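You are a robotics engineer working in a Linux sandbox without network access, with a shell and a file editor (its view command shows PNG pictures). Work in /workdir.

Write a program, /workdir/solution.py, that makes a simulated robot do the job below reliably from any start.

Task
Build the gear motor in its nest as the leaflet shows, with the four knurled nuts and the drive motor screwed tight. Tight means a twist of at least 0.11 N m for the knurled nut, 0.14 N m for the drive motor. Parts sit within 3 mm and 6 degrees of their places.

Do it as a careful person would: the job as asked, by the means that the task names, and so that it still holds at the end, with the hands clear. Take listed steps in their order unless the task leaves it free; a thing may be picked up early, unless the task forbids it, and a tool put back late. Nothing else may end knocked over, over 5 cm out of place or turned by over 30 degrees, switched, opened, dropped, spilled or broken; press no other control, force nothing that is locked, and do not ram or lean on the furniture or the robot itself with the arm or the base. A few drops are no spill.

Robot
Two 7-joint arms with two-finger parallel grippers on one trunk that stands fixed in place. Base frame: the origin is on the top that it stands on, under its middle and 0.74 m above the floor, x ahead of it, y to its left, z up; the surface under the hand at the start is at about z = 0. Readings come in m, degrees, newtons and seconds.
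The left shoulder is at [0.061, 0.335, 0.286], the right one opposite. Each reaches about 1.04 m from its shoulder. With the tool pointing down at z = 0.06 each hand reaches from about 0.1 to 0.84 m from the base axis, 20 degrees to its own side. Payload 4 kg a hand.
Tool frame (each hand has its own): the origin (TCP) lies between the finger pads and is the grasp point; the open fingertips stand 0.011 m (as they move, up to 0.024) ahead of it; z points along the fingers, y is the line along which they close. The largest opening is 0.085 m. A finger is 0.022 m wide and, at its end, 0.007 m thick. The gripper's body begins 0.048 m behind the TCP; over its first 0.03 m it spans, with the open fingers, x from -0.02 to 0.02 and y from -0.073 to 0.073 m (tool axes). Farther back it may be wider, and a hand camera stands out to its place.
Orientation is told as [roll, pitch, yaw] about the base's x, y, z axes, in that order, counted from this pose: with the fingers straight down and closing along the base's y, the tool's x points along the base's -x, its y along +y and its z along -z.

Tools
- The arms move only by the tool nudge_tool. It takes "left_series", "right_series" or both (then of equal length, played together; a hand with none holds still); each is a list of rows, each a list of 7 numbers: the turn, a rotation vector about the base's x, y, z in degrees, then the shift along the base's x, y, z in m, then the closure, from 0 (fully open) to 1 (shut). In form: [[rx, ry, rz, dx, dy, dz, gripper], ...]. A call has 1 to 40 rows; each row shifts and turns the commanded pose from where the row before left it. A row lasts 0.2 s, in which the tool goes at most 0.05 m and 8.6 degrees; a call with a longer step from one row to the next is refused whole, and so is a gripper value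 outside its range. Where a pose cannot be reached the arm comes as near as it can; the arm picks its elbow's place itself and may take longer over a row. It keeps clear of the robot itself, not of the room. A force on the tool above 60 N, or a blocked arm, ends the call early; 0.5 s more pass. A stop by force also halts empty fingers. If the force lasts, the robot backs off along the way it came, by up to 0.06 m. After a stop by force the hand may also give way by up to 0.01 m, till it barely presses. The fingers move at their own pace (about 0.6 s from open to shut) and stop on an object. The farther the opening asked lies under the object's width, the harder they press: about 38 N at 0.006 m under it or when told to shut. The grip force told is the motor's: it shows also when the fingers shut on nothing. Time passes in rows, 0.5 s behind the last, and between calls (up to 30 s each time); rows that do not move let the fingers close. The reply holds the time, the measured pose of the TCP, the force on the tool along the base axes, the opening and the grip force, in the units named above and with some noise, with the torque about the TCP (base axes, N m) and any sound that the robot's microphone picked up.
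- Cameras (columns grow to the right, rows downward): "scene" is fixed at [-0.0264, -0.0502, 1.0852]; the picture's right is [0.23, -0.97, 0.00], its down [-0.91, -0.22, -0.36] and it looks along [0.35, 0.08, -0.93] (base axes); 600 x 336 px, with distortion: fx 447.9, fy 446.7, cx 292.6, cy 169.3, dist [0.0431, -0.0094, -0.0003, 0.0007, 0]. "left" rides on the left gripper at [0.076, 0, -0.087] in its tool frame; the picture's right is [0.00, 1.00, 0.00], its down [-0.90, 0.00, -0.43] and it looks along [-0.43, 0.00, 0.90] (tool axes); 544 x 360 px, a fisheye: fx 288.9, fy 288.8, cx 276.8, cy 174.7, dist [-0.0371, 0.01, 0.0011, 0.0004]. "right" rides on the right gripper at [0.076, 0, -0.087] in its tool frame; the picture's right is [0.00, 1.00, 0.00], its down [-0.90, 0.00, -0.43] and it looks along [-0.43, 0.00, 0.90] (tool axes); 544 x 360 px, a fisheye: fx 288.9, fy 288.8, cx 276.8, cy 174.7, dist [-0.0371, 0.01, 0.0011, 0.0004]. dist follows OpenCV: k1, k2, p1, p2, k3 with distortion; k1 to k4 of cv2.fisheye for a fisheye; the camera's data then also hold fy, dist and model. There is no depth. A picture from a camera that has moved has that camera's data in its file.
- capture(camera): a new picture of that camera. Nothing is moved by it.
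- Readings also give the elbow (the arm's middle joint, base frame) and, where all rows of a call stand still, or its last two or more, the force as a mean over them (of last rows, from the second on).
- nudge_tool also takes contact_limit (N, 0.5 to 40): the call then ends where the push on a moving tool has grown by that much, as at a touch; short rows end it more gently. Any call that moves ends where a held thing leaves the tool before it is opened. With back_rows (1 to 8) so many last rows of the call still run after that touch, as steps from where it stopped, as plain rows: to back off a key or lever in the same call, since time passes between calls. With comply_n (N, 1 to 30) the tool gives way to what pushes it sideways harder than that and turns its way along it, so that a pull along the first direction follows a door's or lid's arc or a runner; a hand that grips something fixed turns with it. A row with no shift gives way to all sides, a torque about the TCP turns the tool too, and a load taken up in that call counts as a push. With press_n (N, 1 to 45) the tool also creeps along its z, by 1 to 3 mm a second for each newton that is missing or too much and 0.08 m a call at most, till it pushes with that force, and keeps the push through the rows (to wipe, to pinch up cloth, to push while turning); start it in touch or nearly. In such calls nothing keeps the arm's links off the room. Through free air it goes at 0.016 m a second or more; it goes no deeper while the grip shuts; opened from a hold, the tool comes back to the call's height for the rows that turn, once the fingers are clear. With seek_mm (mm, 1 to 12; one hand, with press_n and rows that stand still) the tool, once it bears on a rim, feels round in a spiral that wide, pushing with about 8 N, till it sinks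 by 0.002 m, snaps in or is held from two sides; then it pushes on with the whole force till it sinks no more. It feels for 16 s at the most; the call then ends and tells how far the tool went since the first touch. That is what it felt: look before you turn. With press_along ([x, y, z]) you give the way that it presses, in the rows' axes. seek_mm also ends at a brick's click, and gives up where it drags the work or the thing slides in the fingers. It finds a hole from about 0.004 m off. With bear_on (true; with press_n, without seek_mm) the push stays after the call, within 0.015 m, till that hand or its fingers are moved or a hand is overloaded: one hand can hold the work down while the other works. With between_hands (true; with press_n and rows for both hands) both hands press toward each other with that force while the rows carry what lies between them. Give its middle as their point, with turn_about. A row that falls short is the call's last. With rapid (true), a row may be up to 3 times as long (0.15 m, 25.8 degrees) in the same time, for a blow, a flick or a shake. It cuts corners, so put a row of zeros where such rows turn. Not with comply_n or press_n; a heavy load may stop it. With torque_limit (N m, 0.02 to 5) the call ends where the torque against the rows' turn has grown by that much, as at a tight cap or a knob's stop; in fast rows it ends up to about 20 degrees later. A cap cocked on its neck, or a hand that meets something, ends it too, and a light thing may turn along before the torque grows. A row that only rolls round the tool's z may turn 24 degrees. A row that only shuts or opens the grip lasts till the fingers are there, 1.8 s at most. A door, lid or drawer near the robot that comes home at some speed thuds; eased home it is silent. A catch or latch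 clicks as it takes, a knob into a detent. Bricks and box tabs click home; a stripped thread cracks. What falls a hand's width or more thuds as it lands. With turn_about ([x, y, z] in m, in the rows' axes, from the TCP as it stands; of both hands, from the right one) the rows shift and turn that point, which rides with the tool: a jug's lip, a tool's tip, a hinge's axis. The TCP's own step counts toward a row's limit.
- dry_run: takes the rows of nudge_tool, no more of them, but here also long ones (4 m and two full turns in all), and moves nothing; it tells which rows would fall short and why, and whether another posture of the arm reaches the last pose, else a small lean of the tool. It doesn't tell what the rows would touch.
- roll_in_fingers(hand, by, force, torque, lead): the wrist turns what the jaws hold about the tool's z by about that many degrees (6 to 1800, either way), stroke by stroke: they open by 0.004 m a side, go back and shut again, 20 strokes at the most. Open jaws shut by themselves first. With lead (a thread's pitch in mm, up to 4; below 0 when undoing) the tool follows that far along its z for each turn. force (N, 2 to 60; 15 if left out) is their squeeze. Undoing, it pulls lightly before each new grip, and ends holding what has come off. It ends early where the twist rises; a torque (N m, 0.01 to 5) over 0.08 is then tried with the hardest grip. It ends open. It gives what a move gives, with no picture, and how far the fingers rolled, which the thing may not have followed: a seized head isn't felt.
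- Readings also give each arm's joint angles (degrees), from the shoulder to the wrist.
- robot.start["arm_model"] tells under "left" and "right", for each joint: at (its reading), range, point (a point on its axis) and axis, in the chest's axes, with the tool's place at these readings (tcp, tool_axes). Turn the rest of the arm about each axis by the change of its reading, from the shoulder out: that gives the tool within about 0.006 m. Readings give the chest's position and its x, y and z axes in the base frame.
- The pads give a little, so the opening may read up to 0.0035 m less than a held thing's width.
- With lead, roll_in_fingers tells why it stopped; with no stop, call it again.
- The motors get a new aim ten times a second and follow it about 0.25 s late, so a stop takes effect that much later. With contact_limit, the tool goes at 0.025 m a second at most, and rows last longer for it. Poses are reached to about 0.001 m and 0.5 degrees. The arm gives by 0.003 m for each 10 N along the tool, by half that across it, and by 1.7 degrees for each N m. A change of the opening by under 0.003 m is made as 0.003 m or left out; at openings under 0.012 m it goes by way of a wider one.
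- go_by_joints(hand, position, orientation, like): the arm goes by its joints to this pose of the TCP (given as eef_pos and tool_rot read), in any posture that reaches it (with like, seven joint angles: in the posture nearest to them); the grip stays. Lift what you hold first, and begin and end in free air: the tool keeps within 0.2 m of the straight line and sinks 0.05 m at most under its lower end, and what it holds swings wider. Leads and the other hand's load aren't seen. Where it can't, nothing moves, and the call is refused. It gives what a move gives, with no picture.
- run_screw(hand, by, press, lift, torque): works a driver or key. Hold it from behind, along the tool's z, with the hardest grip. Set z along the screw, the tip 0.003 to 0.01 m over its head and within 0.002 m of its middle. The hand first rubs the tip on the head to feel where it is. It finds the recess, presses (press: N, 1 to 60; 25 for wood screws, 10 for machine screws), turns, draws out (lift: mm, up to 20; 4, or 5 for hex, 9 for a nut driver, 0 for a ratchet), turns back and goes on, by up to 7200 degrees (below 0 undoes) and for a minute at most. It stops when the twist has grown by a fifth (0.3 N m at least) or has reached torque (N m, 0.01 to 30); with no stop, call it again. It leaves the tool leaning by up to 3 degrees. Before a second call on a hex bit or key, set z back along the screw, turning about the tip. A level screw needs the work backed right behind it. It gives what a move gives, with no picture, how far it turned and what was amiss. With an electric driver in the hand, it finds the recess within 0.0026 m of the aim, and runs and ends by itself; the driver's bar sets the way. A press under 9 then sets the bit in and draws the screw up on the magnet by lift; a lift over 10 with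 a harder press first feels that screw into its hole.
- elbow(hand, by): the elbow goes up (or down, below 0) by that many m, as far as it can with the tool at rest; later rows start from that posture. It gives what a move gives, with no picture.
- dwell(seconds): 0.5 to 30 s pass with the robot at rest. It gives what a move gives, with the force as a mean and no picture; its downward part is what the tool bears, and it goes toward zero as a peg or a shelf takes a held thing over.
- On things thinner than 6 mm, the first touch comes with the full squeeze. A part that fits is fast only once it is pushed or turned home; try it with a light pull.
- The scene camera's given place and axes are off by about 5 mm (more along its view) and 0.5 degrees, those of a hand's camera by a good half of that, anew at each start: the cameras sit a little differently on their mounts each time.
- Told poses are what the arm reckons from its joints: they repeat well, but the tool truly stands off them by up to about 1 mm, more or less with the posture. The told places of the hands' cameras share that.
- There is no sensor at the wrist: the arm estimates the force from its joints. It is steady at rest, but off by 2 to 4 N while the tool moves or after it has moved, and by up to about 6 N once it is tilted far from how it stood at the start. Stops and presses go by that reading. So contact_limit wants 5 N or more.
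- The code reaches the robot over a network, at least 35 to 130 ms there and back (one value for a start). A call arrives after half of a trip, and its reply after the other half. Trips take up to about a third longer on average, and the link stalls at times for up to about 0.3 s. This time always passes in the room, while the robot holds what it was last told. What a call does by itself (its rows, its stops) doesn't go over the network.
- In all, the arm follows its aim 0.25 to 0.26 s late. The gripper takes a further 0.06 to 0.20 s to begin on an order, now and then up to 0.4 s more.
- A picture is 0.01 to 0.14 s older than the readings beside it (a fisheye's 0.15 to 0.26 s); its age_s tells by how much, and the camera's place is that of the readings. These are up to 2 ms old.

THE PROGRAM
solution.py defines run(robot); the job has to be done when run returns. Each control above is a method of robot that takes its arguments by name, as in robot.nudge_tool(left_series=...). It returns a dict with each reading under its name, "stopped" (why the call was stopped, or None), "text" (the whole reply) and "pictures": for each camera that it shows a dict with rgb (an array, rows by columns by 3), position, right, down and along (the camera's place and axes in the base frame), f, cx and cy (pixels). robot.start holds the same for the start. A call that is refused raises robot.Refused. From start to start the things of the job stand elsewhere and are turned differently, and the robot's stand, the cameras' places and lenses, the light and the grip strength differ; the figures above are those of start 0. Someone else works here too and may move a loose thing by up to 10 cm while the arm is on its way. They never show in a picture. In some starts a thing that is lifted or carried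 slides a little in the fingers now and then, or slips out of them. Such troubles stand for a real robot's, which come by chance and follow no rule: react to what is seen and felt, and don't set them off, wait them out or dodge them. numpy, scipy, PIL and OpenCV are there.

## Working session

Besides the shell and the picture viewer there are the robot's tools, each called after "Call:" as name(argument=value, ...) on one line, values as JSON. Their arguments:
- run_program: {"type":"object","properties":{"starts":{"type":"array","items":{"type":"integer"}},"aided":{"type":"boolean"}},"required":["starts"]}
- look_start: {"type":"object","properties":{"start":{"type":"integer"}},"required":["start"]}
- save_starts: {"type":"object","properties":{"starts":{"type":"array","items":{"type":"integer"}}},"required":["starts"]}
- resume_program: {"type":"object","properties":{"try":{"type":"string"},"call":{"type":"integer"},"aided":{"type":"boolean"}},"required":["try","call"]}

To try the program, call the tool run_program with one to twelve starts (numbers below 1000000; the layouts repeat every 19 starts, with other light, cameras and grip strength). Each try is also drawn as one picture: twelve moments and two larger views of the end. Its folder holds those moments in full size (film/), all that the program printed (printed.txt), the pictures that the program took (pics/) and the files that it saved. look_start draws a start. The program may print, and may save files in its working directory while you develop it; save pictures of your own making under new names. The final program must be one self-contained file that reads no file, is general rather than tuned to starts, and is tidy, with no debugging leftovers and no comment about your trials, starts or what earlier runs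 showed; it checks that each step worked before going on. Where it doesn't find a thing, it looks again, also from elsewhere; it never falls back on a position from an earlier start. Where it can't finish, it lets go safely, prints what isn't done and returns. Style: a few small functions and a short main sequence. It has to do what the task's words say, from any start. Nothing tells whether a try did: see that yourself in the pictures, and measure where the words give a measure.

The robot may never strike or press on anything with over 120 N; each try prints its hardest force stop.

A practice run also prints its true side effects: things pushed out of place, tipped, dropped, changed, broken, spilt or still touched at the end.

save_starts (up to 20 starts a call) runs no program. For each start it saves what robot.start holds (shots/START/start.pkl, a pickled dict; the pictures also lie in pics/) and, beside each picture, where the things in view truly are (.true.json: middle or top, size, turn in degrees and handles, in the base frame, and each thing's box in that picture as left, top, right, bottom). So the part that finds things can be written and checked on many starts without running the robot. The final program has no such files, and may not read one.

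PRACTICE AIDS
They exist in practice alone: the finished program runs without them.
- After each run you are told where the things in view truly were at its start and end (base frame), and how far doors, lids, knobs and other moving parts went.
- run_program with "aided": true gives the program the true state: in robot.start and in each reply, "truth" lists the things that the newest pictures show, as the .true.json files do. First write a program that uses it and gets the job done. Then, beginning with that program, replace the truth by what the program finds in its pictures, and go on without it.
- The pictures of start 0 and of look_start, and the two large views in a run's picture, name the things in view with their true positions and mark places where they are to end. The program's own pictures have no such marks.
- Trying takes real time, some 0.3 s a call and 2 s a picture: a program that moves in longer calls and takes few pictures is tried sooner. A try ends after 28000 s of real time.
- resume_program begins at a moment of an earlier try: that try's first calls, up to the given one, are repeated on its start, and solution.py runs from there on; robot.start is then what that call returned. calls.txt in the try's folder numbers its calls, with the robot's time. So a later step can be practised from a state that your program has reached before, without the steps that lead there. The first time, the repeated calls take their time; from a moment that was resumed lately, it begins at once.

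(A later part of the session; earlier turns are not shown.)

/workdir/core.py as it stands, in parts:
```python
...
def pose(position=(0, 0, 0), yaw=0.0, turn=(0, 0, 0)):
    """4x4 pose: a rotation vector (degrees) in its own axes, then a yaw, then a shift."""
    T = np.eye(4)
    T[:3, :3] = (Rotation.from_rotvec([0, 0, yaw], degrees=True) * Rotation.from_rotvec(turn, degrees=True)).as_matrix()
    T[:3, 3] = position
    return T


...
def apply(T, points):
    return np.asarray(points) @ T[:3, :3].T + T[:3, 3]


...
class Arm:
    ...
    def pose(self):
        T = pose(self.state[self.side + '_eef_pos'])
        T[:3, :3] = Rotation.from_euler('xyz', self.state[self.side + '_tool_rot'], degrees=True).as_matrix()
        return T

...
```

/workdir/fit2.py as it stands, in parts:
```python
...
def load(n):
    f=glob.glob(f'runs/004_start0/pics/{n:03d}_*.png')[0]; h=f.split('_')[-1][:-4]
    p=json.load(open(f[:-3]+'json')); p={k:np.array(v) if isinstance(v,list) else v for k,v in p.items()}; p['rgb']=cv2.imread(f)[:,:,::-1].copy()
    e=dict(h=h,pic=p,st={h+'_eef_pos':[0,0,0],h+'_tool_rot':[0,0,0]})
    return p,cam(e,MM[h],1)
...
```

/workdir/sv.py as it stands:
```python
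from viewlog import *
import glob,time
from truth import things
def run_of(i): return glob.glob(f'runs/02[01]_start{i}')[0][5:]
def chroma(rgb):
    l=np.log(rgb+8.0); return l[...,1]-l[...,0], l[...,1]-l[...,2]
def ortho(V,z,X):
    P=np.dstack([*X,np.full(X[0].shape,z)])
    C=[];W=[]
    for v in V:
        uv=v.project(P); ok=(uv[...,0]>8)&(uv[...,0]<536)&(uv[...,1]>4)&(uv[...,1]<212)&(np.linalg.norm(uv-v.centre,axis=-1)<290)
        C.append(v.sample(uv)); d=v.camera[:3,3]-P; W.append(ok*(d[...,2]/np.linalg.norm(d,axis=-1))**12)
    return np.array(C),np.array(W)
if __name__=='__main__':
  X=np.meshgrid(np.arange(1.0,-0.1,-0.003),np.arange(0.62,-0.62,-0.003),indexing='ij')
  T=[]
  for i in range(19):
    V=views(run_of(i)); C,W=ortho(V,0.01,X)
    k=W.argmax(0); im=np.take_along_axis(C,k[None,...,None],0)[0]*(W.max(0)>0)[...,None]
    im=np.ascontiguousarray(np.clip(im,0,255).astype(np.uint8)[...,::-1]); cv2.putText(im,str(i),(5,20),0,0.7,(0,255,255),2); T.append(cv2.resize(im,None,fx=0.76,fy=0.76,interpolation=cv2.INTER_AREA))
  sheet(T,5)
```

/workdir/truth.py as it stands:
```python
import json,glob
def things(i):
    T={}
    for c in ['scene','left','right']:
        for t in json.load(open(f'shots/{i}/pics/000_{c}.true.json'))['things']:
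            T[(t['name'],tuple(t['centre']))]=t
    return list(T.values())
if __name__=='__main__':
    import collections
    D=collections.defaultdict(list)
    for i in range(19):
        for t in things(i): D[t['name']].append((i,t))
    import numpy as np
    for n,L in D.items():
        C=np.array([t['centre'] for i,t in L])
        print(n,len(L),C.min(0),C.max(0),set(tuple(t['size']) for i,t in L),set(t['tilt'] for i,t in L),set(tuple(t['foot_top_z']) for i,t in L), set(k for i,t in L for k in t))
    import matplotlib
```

View /workdir/start0/pics/000_scene.png

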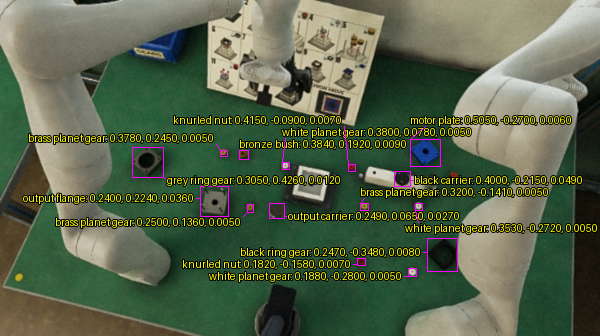

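```bash
cd /workdir; time python sv.py; python - <<'E'
import cv2
im=cv2.imread('/workdir/v/a.png'); print(im.shape)
E
for r in 011 012 013 014 015 016 017 018; do echo == $r; cut -c1-200 runs/${r}_start0/printed.txt | grep -v "^\[(" | head -40; done | head -150
```

```text
(1116, 1575, 3)
== 011
calib left [0.998, 1.474, -3.183, 0.222, 0.183, -0.187, 0.349, 0.442, 0.261] 0.03244636018525067 0.890625
calib right [-0.118, 1.191, -1.756, 0.292, 0.195, -0.083, -0.21, -0.201, 0.097] 0.032176357408133946 0.9441964285714286
   table 0.19407149354929917 vision -0.427698947898957
pick output flange [240.04 223.27  16.19] yaw 6.91 tilt [0. 0.] 1.0 0.9444444444444444 n 6 w 0.056 37.6 [-0.4  1.1  1.9]
   held [ -0.19   0.   -10.31] yaw 90.00 tilt [0. 0.] | seen [ -0.85   0.06 -10.31] yaw 90.15 tilt [0. 0.] 0.75
    entry 4 [ 0.1   0.1  -0.2  -0.09 -0.01  7.02] [-0.9 -0.2 -0.4] None
    end [ 0.    0.   -0.2  -0.29 -0.41  0.12] [ 0.3 -0.2  5.9] None
flange [-0.48  0.28 16.06] yaw -0.08 tilt [0. 0.] 0.8263888888888888
   table 0.4300433091910527 vision -0.6685352490026979
pick bronze bush [384.07 192.3   18.43] yaw -0.00 tilt [0. 0.] 0.8461538461538461 0.9230769230769231 n 3 w 0.022 37.2 [-0.1 -0.6  0.1]
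   held [  0.03   0.   -20.57] yaw -90.10 tilt [ 0. -0.] | seen [  0.14   0.1  -20.57] yaw -90.10 tilt [0. 0.] 0.8421052631578947
    entry 1 [-0.1  -0.1  -0.2  -0.07  0.02 16.19] [-1.4 -0.3 -1.3] None
    end [-0.1  -0.1  -0.2   0.43 -0.78  8.59] [-1.3 -0.3 -0.4] stopped in row 7 (left hand): 
   push touch 8.536859059449926
   press 10 8.536859059449926 [-4.5  2.8 10.9] None []
   press 20 1.9368590594499302 [-3.2  4.1 19.6] None []
   press 30 1.9368590594499302 [-5.1  6.6 30.3] None []
   press 45 1.9368590594499302 [-7.8 10.  45.3] None []
== 012
pick output carrier [249.09  65.2   42.98] yaw -0.00 tilt [0. 0.] 0.4375 0.5520833333333334 n 2 w 0.0369 28.9 [-0.7  0.2 -0.4]
   held [  0.13   0.   -16.82] yaw -90.00 tilt [ 0. -0.] | seen [  0.27  -0.1  -16.82] yaw -90.00 tilt [0. 0.] 0.8666666666666667
    entry 4 [ 0.    0.1  -0.    0.13  0.21 24.13] [-0.5  0.6 -1.2] None
    end [ 0.    0.2  -0.    0.33 -0.59  0.73] [-2.3  1.   3.9] None
   disc [339.85   0.39  59.  ] yaw 0.18 tilt [0. 0.] 0.5833333333333334
   pins [np.float64(106.5), np.float64(108.25), np.float64(109.0), np.float64(107.25)] 107.0
== 013
   table 0.6912287450430987 vision 0.03788683115897129
pick brass planet gear [378.51 245.87  10.69] yaw -0.00 tilt [0. 0.] 1.0 0.9791666666666666 n 1 w 0.0156 37.9 [-1.1  0.6  0.9]
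   held [ -0.06   0.   -19.31] yaw -90.30 tilt [ 0. -0.] | seen [ -0.46   0.01 -19.31] yaw -90.30 tilt [ 0. -0.] 1.0
   clearance (np.float64(7.415482386098731), 160)
    entry 2 [ 0.09 -0.03 -0.2   0.16  0.08 12.15] [-0.6 -0.7 -0.6] None
    end [ 0.22  0.03 -0.2   0.06 -0.02  4.55] [-1.8 -0.5 -0.8] None
   disc [339.91   0.65  58.73] yaw 0.18 tilt [0. 0.] 0.5364583333333334
   pins [np.float64(105.75), np.float64(106.25), np.float64(107.75), np.float64(108.75)] 106.75
a0 106.74999999999999
   table 0.6912287450430987 vision 0.4527555598751736
pick brass planet gear [249.93 136.13  10.69] yaw -0.00 tilt [0. 0.] 1.0 0.9791666666666666 n 4 w 0.0152 28.3 [-1.  -0.1 -0.1]
   held [  0.     0.   -20.31] yaw -89.90 tilt [ 0. -0.] | seen [ -0.36  -0.01 -20.31] yaw -89.90 tilt [-0.  0.] 0.9705882352941176
   clearance (np.float64(5.118606445764211), 225)
    entry 3 [ 0.21 -0.07 -0.1  -0.01  0.21 12.15] [-1.6  0.4 -1. ] None
    end [ 0.14 -0.14  0.   -0.11  0.21  3.95] [ 0.2  1.4 -1.4] None
   disc [339.79   0.73  58.98] yaw 0.18 tilt [0. 0.] 0.484375
   pins [np.float64(105.0), np.float64(103.0), np.float64(105.5), np.float64(108.75)] 105.25
a0 105.25
   table 0.6652737360825084 vision 0.5462070044190579
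pick brass planet gear [ 320.74 -140.69   10.67] yaw -0.00 tilt [0. 0.] 1.0 1.0 n 2 w 0.0156 37.8 [ 0.4  1.1 -0.8]
   held [ -0.25   0.   -19.83] yaw -119.70 tilt [ 0. -0.] | seen [ -0.36  -0.04 -19.83] yaw -119.70 tilt [0. 0.] 1.0
   clearance (np.float64(7.6477644293600875), 110)
    entry 3 [-0.03  0.09  0.2  -0.08 -0.13 12.22] [-0.4 -0.8 -0.2] None
    end [ 0.06  0.13  0.2  -0.18  0.47  4.32] [-0.8  0.  -0.9] None
   disc [339.63   0.64  58.92] yaw 0.18 tilt [0. 0.] 0.3697916666666667
   pins [np.float64(71.25), np.float64(105.5), np.float64(78.5), np.float64(20.25)] 104.0
a0 104.0
   table 0.6024753081896144 vision 0.8972583657622941
pick grey ring gear [305.13 425.79  23.6 ] yaw -24.61 tilt [0. 0.] 0.9333333333333333 0.8875 n 2 w 0.056 37.4 [-0.3 -0.8 -0.5]
   held [-0.04  0.   -3.2 ] yaw 180.00 tilt [0. 0.] | seen [ 0.23  0.05 -3.2 ] yaw 179.65 tilt [ 0. -0.] 0.7962962962962963
    entry 2 [ 0.2   0.2  -0.1   0.03 -0.16 57.06] [ 0.1 -0.2 -3.1] None
    end [ 0.1   0.2  -0.1   0.63 -0.66  0.26] [-1.2 -0.7 -1.7] stopped in row 24 (left hand):
   disc [339.93   1.11  61.21] yaw 0.18 tilt [0. 0.] 0.265625
   pins [np.float64(105.5), np.float64(105.5), np.float64(113.75), np.float64(85.25)] 105.0
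== 014
pick black carrier [ 399.57 -215.03   51.2 ] yaw -0.00 tilt [0. 0.] 1.0 0.8125 n 3 w 0.038 36.7 [0.  0.1 1.1]
   held [ -0.27   0.   -20.  ] yaw 90.40 tilt [0. 0.] | seen [  0.16  -0.13 -20.  ] yaw 90.40 tilt [0. 0.] 0.5
    entry 2 [-0.   -0.2   0.   -0.11 -0.11 13.12] [1.3 0.7 0.4] None
    end [ 0.   -0.2   0.1   0.19  0.29  0.02] [0.2 0.5 5.5] None
   disc [339.53  -0.26  75.51] yaw 0.02 tilt [0. 0.] 0.5520833333333334
   pins [np.float64(58.75), np.float64(57.75), np.float64(58.5), np.float64(57.75)] 58.25
   table 7.36527373608251 vision -0.21823790619914618
pick white planet gear [379.76  77.12  17.37] yaw -0.00 tilt [0. 0.] 1.0 0.9270833333333334 n 3 w 0.0084 0.1 [-0.1  0.8  0.5]
   held [  0.22   0.   -20.13] yaw 110.20 tilt [0. 0.] | seen [  1.61   1.24 -20.13] yaw 110.20 tilt [ 0. -0.] 0.17647058823529413
   clearance (np.float64(5.694136490987482), 215)
    entry 3 [-0.08 -0.06 -0.   -0.16 -0.07 12.06] [ 1.   2.7 -1. ] None
    end [-0.14  0.02  0.   -0.16 -0.27  4.46] [0.8 1.8 0.1] None
   table 0.4652737360825096 vision -0.145762807739926
pick white planet gear [ 352.1  -272.06   10.47] yaw -0.00 tilt [0. 0.] 1.0 0.5 n 6 w 0.0156 24.0 [-1.8  1.2  0.6]
   held [ -0.11   0.   -20.33] yaw 180.00 tilt [0. 0.] | seen [ -0.56  -0.15 -20.33] yaw 180.00 tilt [0. 0.] 0.7941176470588235
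   clearance (np.float64(8.596470828586849), 270)
    entry 3 [-0.1  -0.1  -0.2  -0.17  0.09 11.86] [ 0.8  1.1 -0.8] None
    end [-0.1  -0.1  -0.2  -0.07  0.09  4.16] [ 0.7  2.  -1. ] None
   table 128.04003154575005 vision 0.6424536169048487
Traceback (most recent call last):
  File "solution.py", line 370, in run
    pick(R,'white planet gear',xy,0,(250,180,180)[i])
    ~~~~^^^^^^^^^^^^^^^^^^^^^^^^^^^^^^^^^^^^^^^^^^^^^
  File "solution.py", line 278, in pick
    n=arm.settle(G,0.4)
  File "solution.py", line 183, in settle
    self.play([d * (0.9 if np.linalg.norm(d[3:]) > 1.2 * MM else 0.5) + hop, -hop])
    ~~~~~~~~~^^^^^^^^^^^^^^^^^^^^^^^^^^^^^^^^^^^^^^^^^^^^^^^^^^^^^^^^^^^^^^^^^^^^^^
  File "solution.py", line 163, in play
    stopped = self.call('nudge_tool', **{self.side + '_series': rows[i:i + 40]}, **options)['stopped']
              ~~~~~~~~~^^^^^^^^^^^^^^^^^^^^^^^^^^^^^^^^^^^^^^^^^^^^^^^^^^^^^^^^^^^^^^^^^^^^
  File "solution.py", line 156, in call
    reply = getattr(self.robot, tool)(**arguments)
== 015
pick white planet gear [380.39  78.    10.03] yaw -0.00 tilt [0. 0.] 1.0 0.9166666666666666 n 9 w 0.008 5.9 [-1.5 -8.9 32.6]
   held [  1.01   0.   -24.04] yaw -179.60 tilt [ 0. -0.] | seen [  2.73  -0.73 -24.04] yaw -179.60 tilt [ 0. -0.] 0.3235294117647059
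   clearance (np.float64(5.67852072166302), 215)
    entry 3 [-0.08 -0.06 -0.1  -0.16  0.05 11.82] [-0.3  1.3  0.5] None
    end [-0.08 -0.06 -0.1  -0.16  0.15  4.22] [-1.9  0.7 -0.2] None
pick white planet gear [ 188.94 -280.43   10.55] yaw -0.00 tilt [0. 0.] 0.9375 0.9583333333333334 n 2 w 0.0156 37.9 [-0.2  0.5 -1.5]
   held [  0.21   0.   -20.45] yaw -100.20 tilt [ 0. -0.] | seen [  0.69  -0.01 -20.45] yaw -100.20 tilt [-0.  0.] 0.7941176470588235
   clearance (np.float64(6.048214656142967), 145)
    entry 7 [ 0.22 -0.03 -0.    0.12  0.14 11.8 ] [-2.2 -0.1 -1.2] None
    end [ 0.22 -0.03 -0.    0.02  0.24  4.4 ] [-1.   0.2  1.9] None
   disc [339.89   0.85  75.78] yaw 0.18 tilt [0. 0.] 0.3802083333333333
   pins [np.float64(57.0), np.float64(61.25), np.float64(53.75), np.float64(57.5)] 57.5
pick black ring gear [ 248.3  -348.06   16.63] yaw -35.74 tilt [0. 0.] 0.7833333333333333 0.8291666666666667 n 1 w 0.056 37.0 [-0.1  0.7  0.4]
   held [-0.12  0.   -7.67] yaw -180.00 tilt [ 0. -0.] | seen [ 0.11  0.06 -7.67] yaw -179.64 tilt [0. 0.] 0.8611111111111112
    entry 1 [-0.1   0.1   0.3   0.13  0.06 33.49] [ 0.5 -0.8 -1.4] None
    end [ 0.1   0.    0.3   0.73 -0.34  0.09] [-3.2  0.5  1.6] None
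pick motor plate [ 504.05 -269.4     8.85] yaw -43.09 tilt [0. 0.] 1.0 0.9541666666666667 n 3 w 0.056 36.3 [-1.2  0.3  1.2]
   held [ -0.14   0.   -13.25] yaw 180.00 tilt [0. 0.] | seen [ -0.16   0.06 -13.25] yaw 179.85 tilt [-0.  0.] 0.6944444444444444
    entry 9 [ 0.2  -0.   -0.3  -0.21  0.06 17.87] [-0.6  0.9 -0.1] None
    end [ 0.1  -0.   -0.2   0.59  0.46 -0.33] [1.3 0.1 3.1] None
   disc [339.19   0.01  75.91] yaw 0.02 tilt [0. 0.] 0.0625
   pins [np.float64(19.25), np.float64(95.5), np.float64(64.75), np.float64(75.25)] 69.5
== 016
pick knurled nut [ 452.69 -346.84   14.11] yaw -0.00 tilt [0. 0.] 1.0 0.9895833333333334 n 2 w 0.0152 37.6 [ 0.5 -0.1 -0.2]
   held [ -0.24   0.   -13.89] yaw -179.90 tilt [ 0. -0.] | seen [ -0.32  -0.05 -13.89] yaw -179.90 tilt [0. 0.] 1.0
    entry 2 [ 0.14  0.    0.1  -0.02 -0.11  9.14] [ 0.5 -0.1  1. ] None
    end [ 0.14  0.    0.1  -0.02 -0.11  4.14] [0.4 0.3 1.8] None
['fingers rolled: 360.0', 'strokes: 3']
    [   0.33    0.56 -179.7    -0.12    0.19    3.14] [0.7 0.8 0.2] 0.024 None 882.5
   nut top 81.50721924470058
['fingers rolled: 360.0', 'strokes: 3']
    [  -0.     -0.22 -180.     -0.12   -0.11    3.24] [0.5 1.3 0.4] 0.024 None 919.9
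   nut top 80.50721924470058
['fingers rolled: 360.0', 'strokes: 3']
    [   0.11    0.33 -179.9     0.38    0.19    1.94] [-0.9 -0.5 -0.4] 0.024 None 958.1
   nut top 79.80721924470058
['fingers rolled: 360.0', 'strokes: 3']
    [ -0.11  -0.11 179.9   -0.22  -0.71   0.64] [1.7 1.1 1.3] 0.024 None 995.5
   nut top 79.30721924470058
Traceback (most recent call last):
  File "solution.py", line 379, in run
    H=G.copy(); H[2,3]+=z-p[2]; R.go(H); R.settle(H,0.4)
                                         ~~~~~~~~^^^^^^^
real	0m5.899s
user	0m5.923s
sys	0m0.556s
```

View /workdir/v/a.png

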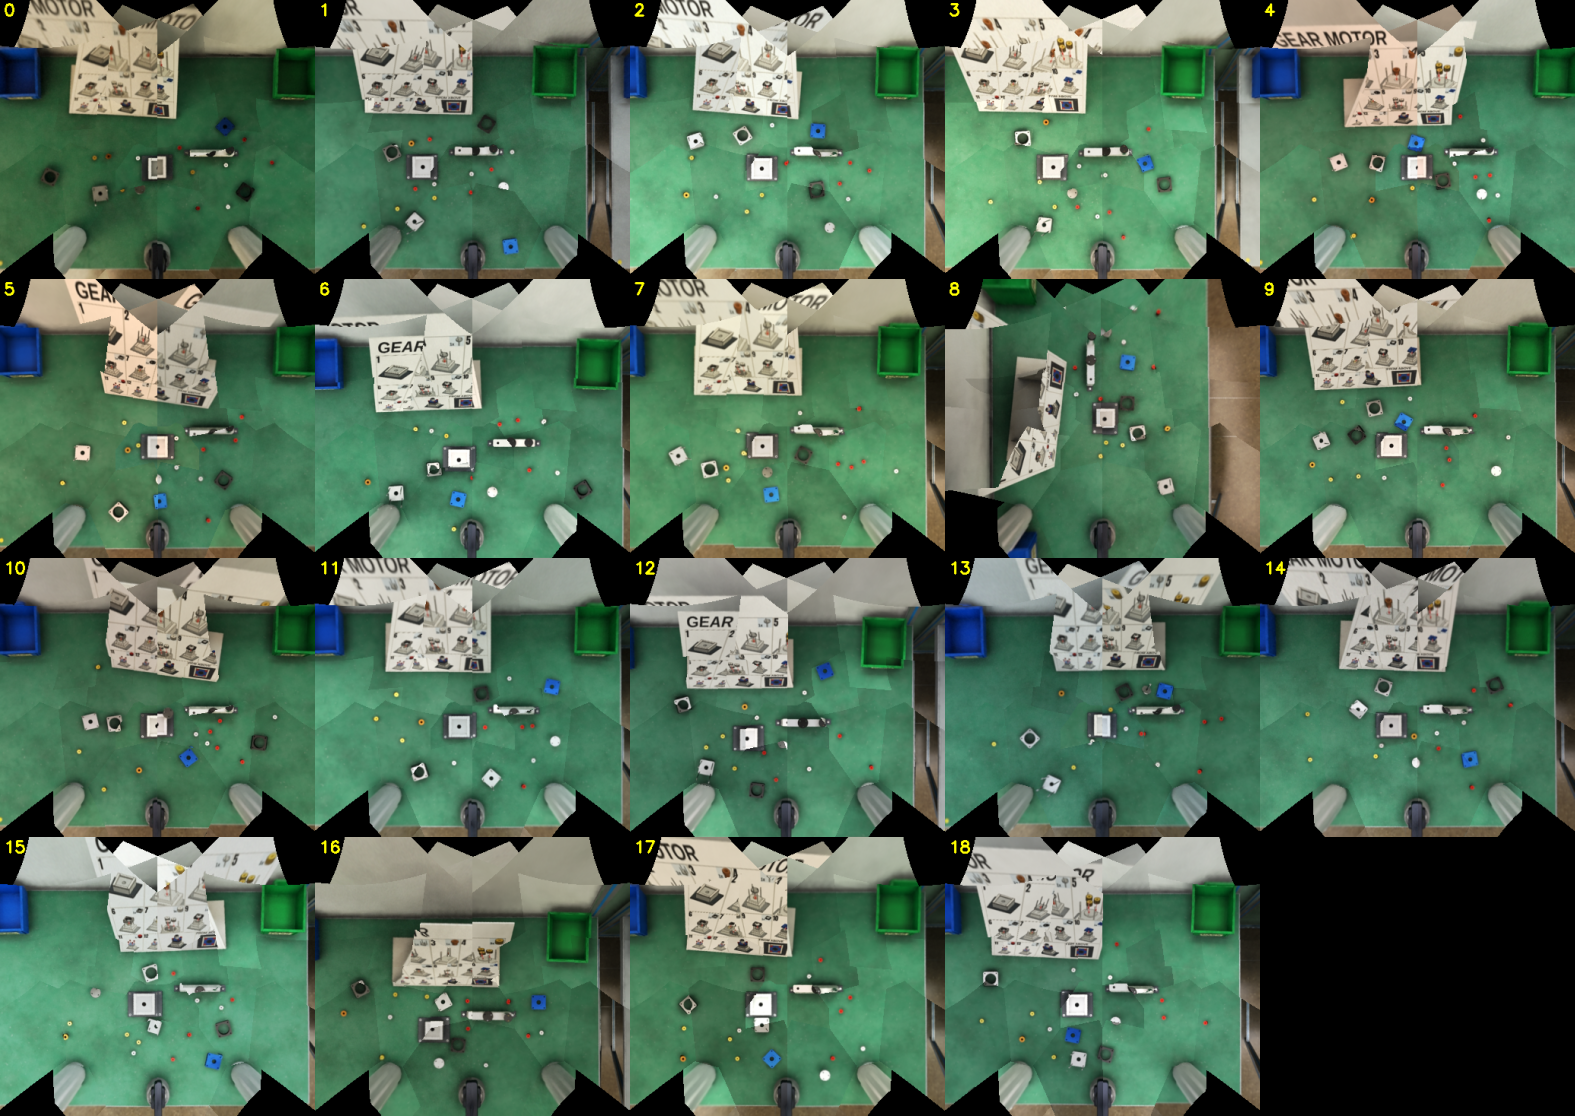

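```bash
cd /workdir; python - <<'E'
import pickle,numpy as np
from truth import things
from core import *
np.set_printoptions(suppress=True,precision=3,linewidth=200)
for i in range(19):
    s=pickle.load(open(f'shots/{i}/start.pkl','rb')); m=s['arm_model']['left']
    if i==0:
        print(list(s.keys())); print(type(m), m if not isinstance(m,dict) else {k:v for k,v in m.items()})
    bc=[t for t in things(i) if t['name']=='black carrier'][0]; B=pose(bc['centre'],bc['yaw']+92); n=apply(B,[-0.06,0.215,0])[:2]
    J=m['joints'] if isinstance(m,dict) and 'joints' in m else None
    print(i,n,bc['yaw']+92,'rL %.3f rR %.3f'%(np.linalg.norm(n-[.06,.33]),np.linalg.norm(n-[.06,-.33])),s['chest position'],J and (J[0]['point'],J[1]['point']), s['pictures']['scene']['position'])
E
cat runs/018_start0/printed.txt | grep -v "^\[(" | cut -c1-220 | head -30; cat runs/017_start0/printed.txt | grep -v "^\[(" | cut -c1-220 | head -24
```

```text
['stopped', 'text', 't', 'left_eef_pos', 'left_tool_rot', 'left_ft_force', 'left_wrist_torque', 'left_width', 'left_finger_force', 'left_joint angles', 'left_elbow', 'right_eef_pos', 'right_tool_rot', 'right_ft_force', 'right_wrist_torque', 'right_width', 'right_finger_force', 'right_joint angles', 'right_elbow', 'chest position', 'chest axes', 'pictures', 'arm_model']
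<class 'dict'> {'at': [8.12, 24.26, -31.81, 88.07, 13.27, 71.4, 138.0], 'range': [[-175.0, 175.0], [-126.0, 126.0], [-175.0, 175.0], [2.0, 145.0], [-175.0, 175.0], [-117.0, 117.0], [-175.0, 175.0]], 'point': [[0.06, 0.33, -0.1283], [0.0608, 0.3353, 0.0], [0.1472, 0.3294, 0.1918], [0.229, 0.3123, 0.385], [0.3723, 0.1754, 0.3201], [0.4469, 0.1082, 0.2863], [0.447, 0.1082, 0.1189]], 'axis': [[0.0, 0.0, -1.0], [0.1413, 0.99, 0.0], [0.4067, -0.0581, 0.9117], [0.5959, 0.7733, -0.2166], [0.7058, -0.6329, -0.3183], [0.6679, 0.7442, 0.0011], [0.0013, 0.0003, -1.0]], 'slides': [False, False, False, False, False, False, False], 'tcp': [0.4472, 0.1082, -0.0232], 'tool_axes': [[-1.0, -0.0017, -0.0013], [-0.0017, 1.0, 0.0003], [0.0013, 0.0003, -1.0]]}
0 [0.34 0.  ] 0.0 rL 0.433 rR 0.433 [-0.0, 0.0002, 0.2859] None [-0.026 -0.05   1.085]
1 [0.34 0.2 ] 0.0 rL 0.309 rR 0.599 [-0.0001, 0.0001, 0.2859] None [-0.121  0.946  0.509]
2 [0.34 0.1 ] 0.0 rL 0.362 rR 0.513 [0.0, 0.0, 0.2859] None [0.18  0.823 0.612]
3 [0.34 0.2 ] 0.0 rL 0.309 rR 0.599 [-0.0, 0.0, 0.2858] None [0.044 0.962 0.523]
4 [0.34 0.  ] 0.0 rL 0.433 rR 0.433 [-0.0, 0.0, 0.2858] None [ 0.081 -0.678  0.619]
5 [0.34 0.  ] 0.0 rL 0.433 rR 0.433 [-0.0001, 0.0, 0.2859] None [-0.107  0.529  0.88 ]
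6 [0.29 0.05] 0.0 rL 0.362 rR 0.444 [-0.0001, -0.0001, 0.2857] None [-0.072  0.023  1.149]
7 [0.34 0.1 ] 0.0 rL 0.362 rR 0.513 [0.0001, 0.0001, 0.2858] None [-0.403 -0.634  0.48 ]
8 [ 0.45 -0.01] 90.0 rL 0.517 rR 0.504 [-0.0, 0.0, 0.2859] None [ 1.025 -0.793  0.706]
9 [0.34 0.1 ] 0.0 rL 0.362 rR 0.513 [0.0, 0.0002, 0.2859] None [-0.115  0.406  0.905]
10 [0.34 0.  ] 0.0 rL 0.433 rR 0.433 [0.0001, -0.0002, 0.2859] None [-0.059 -0.326  1.08 ]
11 [0.34 0.05] 0.0 rL 0.396 rR 0.472 [0.0, 0.0002, 0.2857] None [-0.042 -0.06   1.069]
12 [0.29 0.15] 0.0 rL 0.292 rR 0.532 [-0.0, -0.0003, 0.2857] None [-0.165 -0.474  0.816]
13 [0.34 0.  ] 0.0 rL 0.433 rR 0.433 [-0.0001, -0.0, 0.2858] None [-0.091 -0.883  0.479]
14 [0.34 0.1 ] 0.0 rL 0.362 rR 0.513 [0.0001, 0.0001, 0.2857] None [-0.112  0.112  1.059]
15 [0.34 0.05] 0.0 rL 0.396 rR 0.472 [0.0001, 0.0, 0.2859] None [-0.172  0.494  0.85 ]
16 [0.24 0.15] 0.0 rL 0.255 rR 0.513 [-0.0001, -0.0, 0.2856] None [-0.152 -0.462  0.792]
17 [0.34 0.1 ] 0.0 rL 0.362 rR 0.513 [-0.0, -0.0, 0.2859] None [0.226 0.841 0.647]
18 [0.34 0.1 ] 0.0 rL 0.362 rR 0.513 [-0.0001, 0.0, 0.2858] None [-0.121 -0.082  1.081]
stopped in row 7 (right hand): the force on the tool changed by as much as was asked; the commanded pose now lies on the row's line, as far along as the tool got [-0.2  -0.3   0.    0.49  0.02  7.22] [ 0.9 -0.1 -1. ]
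{'by': 360, 'lead': 1.0, 'torque': 0.2} ['fingers rolled: 360.0', 'strokes: 3']
    [ -0.    -0.16 179.8    0.39  -0.08   6.82] [-0.4 -0.3 -0.9] 0.0416 1316.2 [76.6, 31.1, 39.6, 104.3, -24.4, 53.2, -116.4]
   gripped [-0.2 -0.1 -1.4] 0.0281
   cap 106.76280493902648 0.36666666666666664
   top 108.70721924470058
{'by': 360, 'lead': 1.0, 'torque': 0.2} ['fingers rolled: 360.0', 'strokes: 3']
    [  0.47  -0.47 179.6    0.59  -1.38   5.72] [0.6 0.1 0.4] 0.0416 1361.8 [75.9, 31.1, 39.0, 104.4, -24.5, 53.2, -116.3]
   gripped [2.7 1.2 0.2] 0.0281
   cap 105.64009199442181 0.4
   top 107.9072192447006
{'by': 360, 'lead': 1.0, 'torque': 0.2} ['fingers rolled: 360.0', 'strokes: 3']
    [ -0.    -0.31 179.7    0.59  -0.88   4.72] [ 0.9  1.2 -0.4] 0.0416 1407.4 [75.8, 31.0, 38.5, 104.6, -23.9, 52.6, -116.9]
   gripped [ 3.3  1.8 -0.2] 0.0281
   cap 104.75641461431354 0.4
   top 106.40721924470058
{'by': 360, 'lead': 1.0, 'torque': 0.2} ['fingers rolled: 223.0', 'strokes: 3', 'stopped: the twist at the wrist rose to the torque asked for']
    [ -0.61  -0.2  163.8    0.89  -0.98   3.92] [-0.7  0.2 -0.1] 0.0416 1448.9 [81.8, 33.5, 47.9, 105.0, -30.0, 54.6, -127.0]
   gripped [ 1.8 -1.3  1.2] 0.0281
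   cap 104.23103471985898 0.17857142857142858
   top 105.90721924470058
{'by': 1800, 'lead': 0.7, 'torque': 0.15} ['fingers rolled: 725.0', 'strokes: 6', 'stopped: the twist at the wrist rose to the torque asked for']
    [ 0.21 -0.24 30.3  -0.1   0.2  -0.86] [1.2 1.5 0.5] 0.0236 the twist at the wrist rose to the torque asked for 1063.1 [77.4, 29.5, 38.7, 112.2, -25.4, 46.5, -129.4] -154.86508025337096
{'stopped': 'the twist at the wrist rose to the torque asked for', 't': 1063.1, 'left_eef_pos': [0.3603, 0.3996, 0.25], 'left_tool_rot': [0.0, 0.1, -166.7], 'left_ft_force': [-0.2, 0.3, -1.4], 'left_mean force': [-0.22, 
   top 77.8072192447006
[34.8, 14.1, -6.7, 112.1, 2.1, 53.9, -2.6] -0.536556369750258
pick knurled nut [ 359.82 -455.51   13.22] yaw -0.00 tilt [0. 0.] 1.0 1.0 n 2 w 0.0152 25.1 [0.7 0.3 1.5]
   held [  0.08   0.   -14.48] yaw -179.70 tilt [ 0. -0.] | seen [  0.83  -0.11 -14.48] yaw -179.70 tilt [-0. -0.] 1.0
    entry 2 [-0.14  0.14 -0.2   0.02 -0.19  8.85] [-0.6  1.4  0.3] None
    end [-0.14  0.14 -0.2   0.32 -0.19  5.55] [-1.   0.5  1.1] stopped in row 4 (right hand):
    entry 1 [-0.14  0.14 -0.2   0.12  0.11  8.85] [-0.9  0.7  0.7] None
    end [-0.14  0.14 -0.2  -0.18  0.81  5.65] [-1.   0.4  0.8] stopped in row 4 (right hand):
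    entry 2 [-0.14  0.14 -0.2   0.12 -0.09  8.95] [1.1 1.2 0.6] None
    end [-0.14  0.14 -0.2   0.02  0.11  5.25] [1.1 1.1 0.7] stopped in row 4 (right hand):
    seek [ 0.64  0.5   0.1   1.62 -3.29  1.05] [-4.7  6.7  5.5] None
['the right tool went since the first touch: [0.0015, -0.0032, -0.004]']
{'by': 1800, 'lead': 0.7, 'torque': 0.15} ['fingers rolled: 940.0', 'strokes: 6']
    [  0.49  -1.06 139.9   -0.28  -1.59   0.15] [ 0.1  1.9 -0.3] 0.0236 None 1190.2 [86.5, 43.6, 67.0, 107.2, -47.0, 62.0, -175.5] 139.40113363272877
{'by': 720, 'lead': 0.7, 'torque': 0.15} ['fingers rolled: 720.0', 'strokes: 5']
    [ -0.02  -0.58 139.6   -0.38  -1.59  -1.15] [ 0.1  0.9 -1.3] 0.0224 None 1247.9 [87.3, 44.7, 68.3, 107.1, -47.7, 62.7, -175.4] 139.0930343206296
   top 78.80721924470058
pick motor [ 399.55 -281.86   82.52] yaw -0.00 tilt [0. 0.] 0.4166666666666667 0.4583333333333333 n 2 w 0.0281 29.5 [0.3 0.6 0.8]
   held [ 0.05  0.   -4.08] yaw 90.10 tilt [0. 0.] | seen [ 1.52 -0.14 -4.08] yaw 90.10 tilt [ 0. -0.] 0.5
```

```bash
cd /workdir; ls runs/020_start0 runs/020_start0/pics | head -40; ls runs/015_start0/pics | wc -l; grep -c capture runs/015_start0/calls.txt; head -5 runs/020_start0/calls.txt; du -sh runs; df -h . | tail -1; cat runs/020_start0/pics/$(ls runs/020_start0/pics | sed -n 5p); grep -h "dry\|reach\|short" runs/00*/printed.txt runs/010*/printed.txt | cut -c1-420 | head -8
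```

```text
runs/020_start0:
calls.txt
film
film.png
log.pkl
pics
printed.txt
solution.py

runs/020_start0/pics:
000_left.json
000_left.png
000_right.json
000_right.png
000_scene.json
000_scene.png
007_scene.json
007_scene.png
010_left.json
010_left.png
014_left.json
014_left.png
018_left.json
018_left.png
021_left.json
021_left.png
025_left.json
025_left.png
029_left.json
029_left.png
032_left.json
032_left.png
036_left.json
036_left.png
041_right.json
041_right.png
045_right.json
045_right.png
049_right.json
049_right.png
52
123
1 1.0 s nudge_tool
2 1.9 s nudge_tool
3 9.7 s go_by_joints
4 18.2 s go_by_joints
5 18.2 s capture
677M	runs
/dev/vda        252G  2.1G   80G   3% /
{"position": [-0.0264, -0.0502, 1.0852], "right": [0.2328, -0.9725, 0.0], "down": [-0.9081, -0.2174, -0.3579], "along": [0.3481, 0.0833, -0.9338], "f": 447.9, "cx": 292.6, "cy": 169.3, "fy": 446.7, "dist": [0.0431, -0.0094, -0.0003, 0.0007, 0], "model": "radial", "age_s": 0.044}short 0.05644372407772644 [0.22765118 0.224      0.10809269] 0.0853
short 0.017454843299372243 [0.37165118 0.215      0.07809269] .0853
short 0.04240234857290557 [0.29265118 0.426      0.08809269] 0.0853
short 0.07327602956734561 [ 0.23465118 -0.348       0.08409269]  reach, approached as far as the arm can: row 2 (row 2: joint 4 at its end (1 is at the shoulder); short by 0.018 m and 5.0 degrees)
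short 0.028501851972016226 [ 0.34065118 -0.272       0.09809269] f reach, approached as far as the arm can: row 4 (row 4: joint 4 at its end (1 is at the shoulder); short by 0.028 m and 7.0 degrees)
short 0.003374907406137248 [0.34  0.    0.115] ist_torque: [-0.31, -0.03, -0.12]
right hand out of reach, approached as far as the arm can: row 1 (row 1: joint 6, 7 at its end (1 is at the shoulder);
short 0.003848376280978778 [0.34  0.    0.115] rist_torque: [-0.31, 0.06, -0.03]
```

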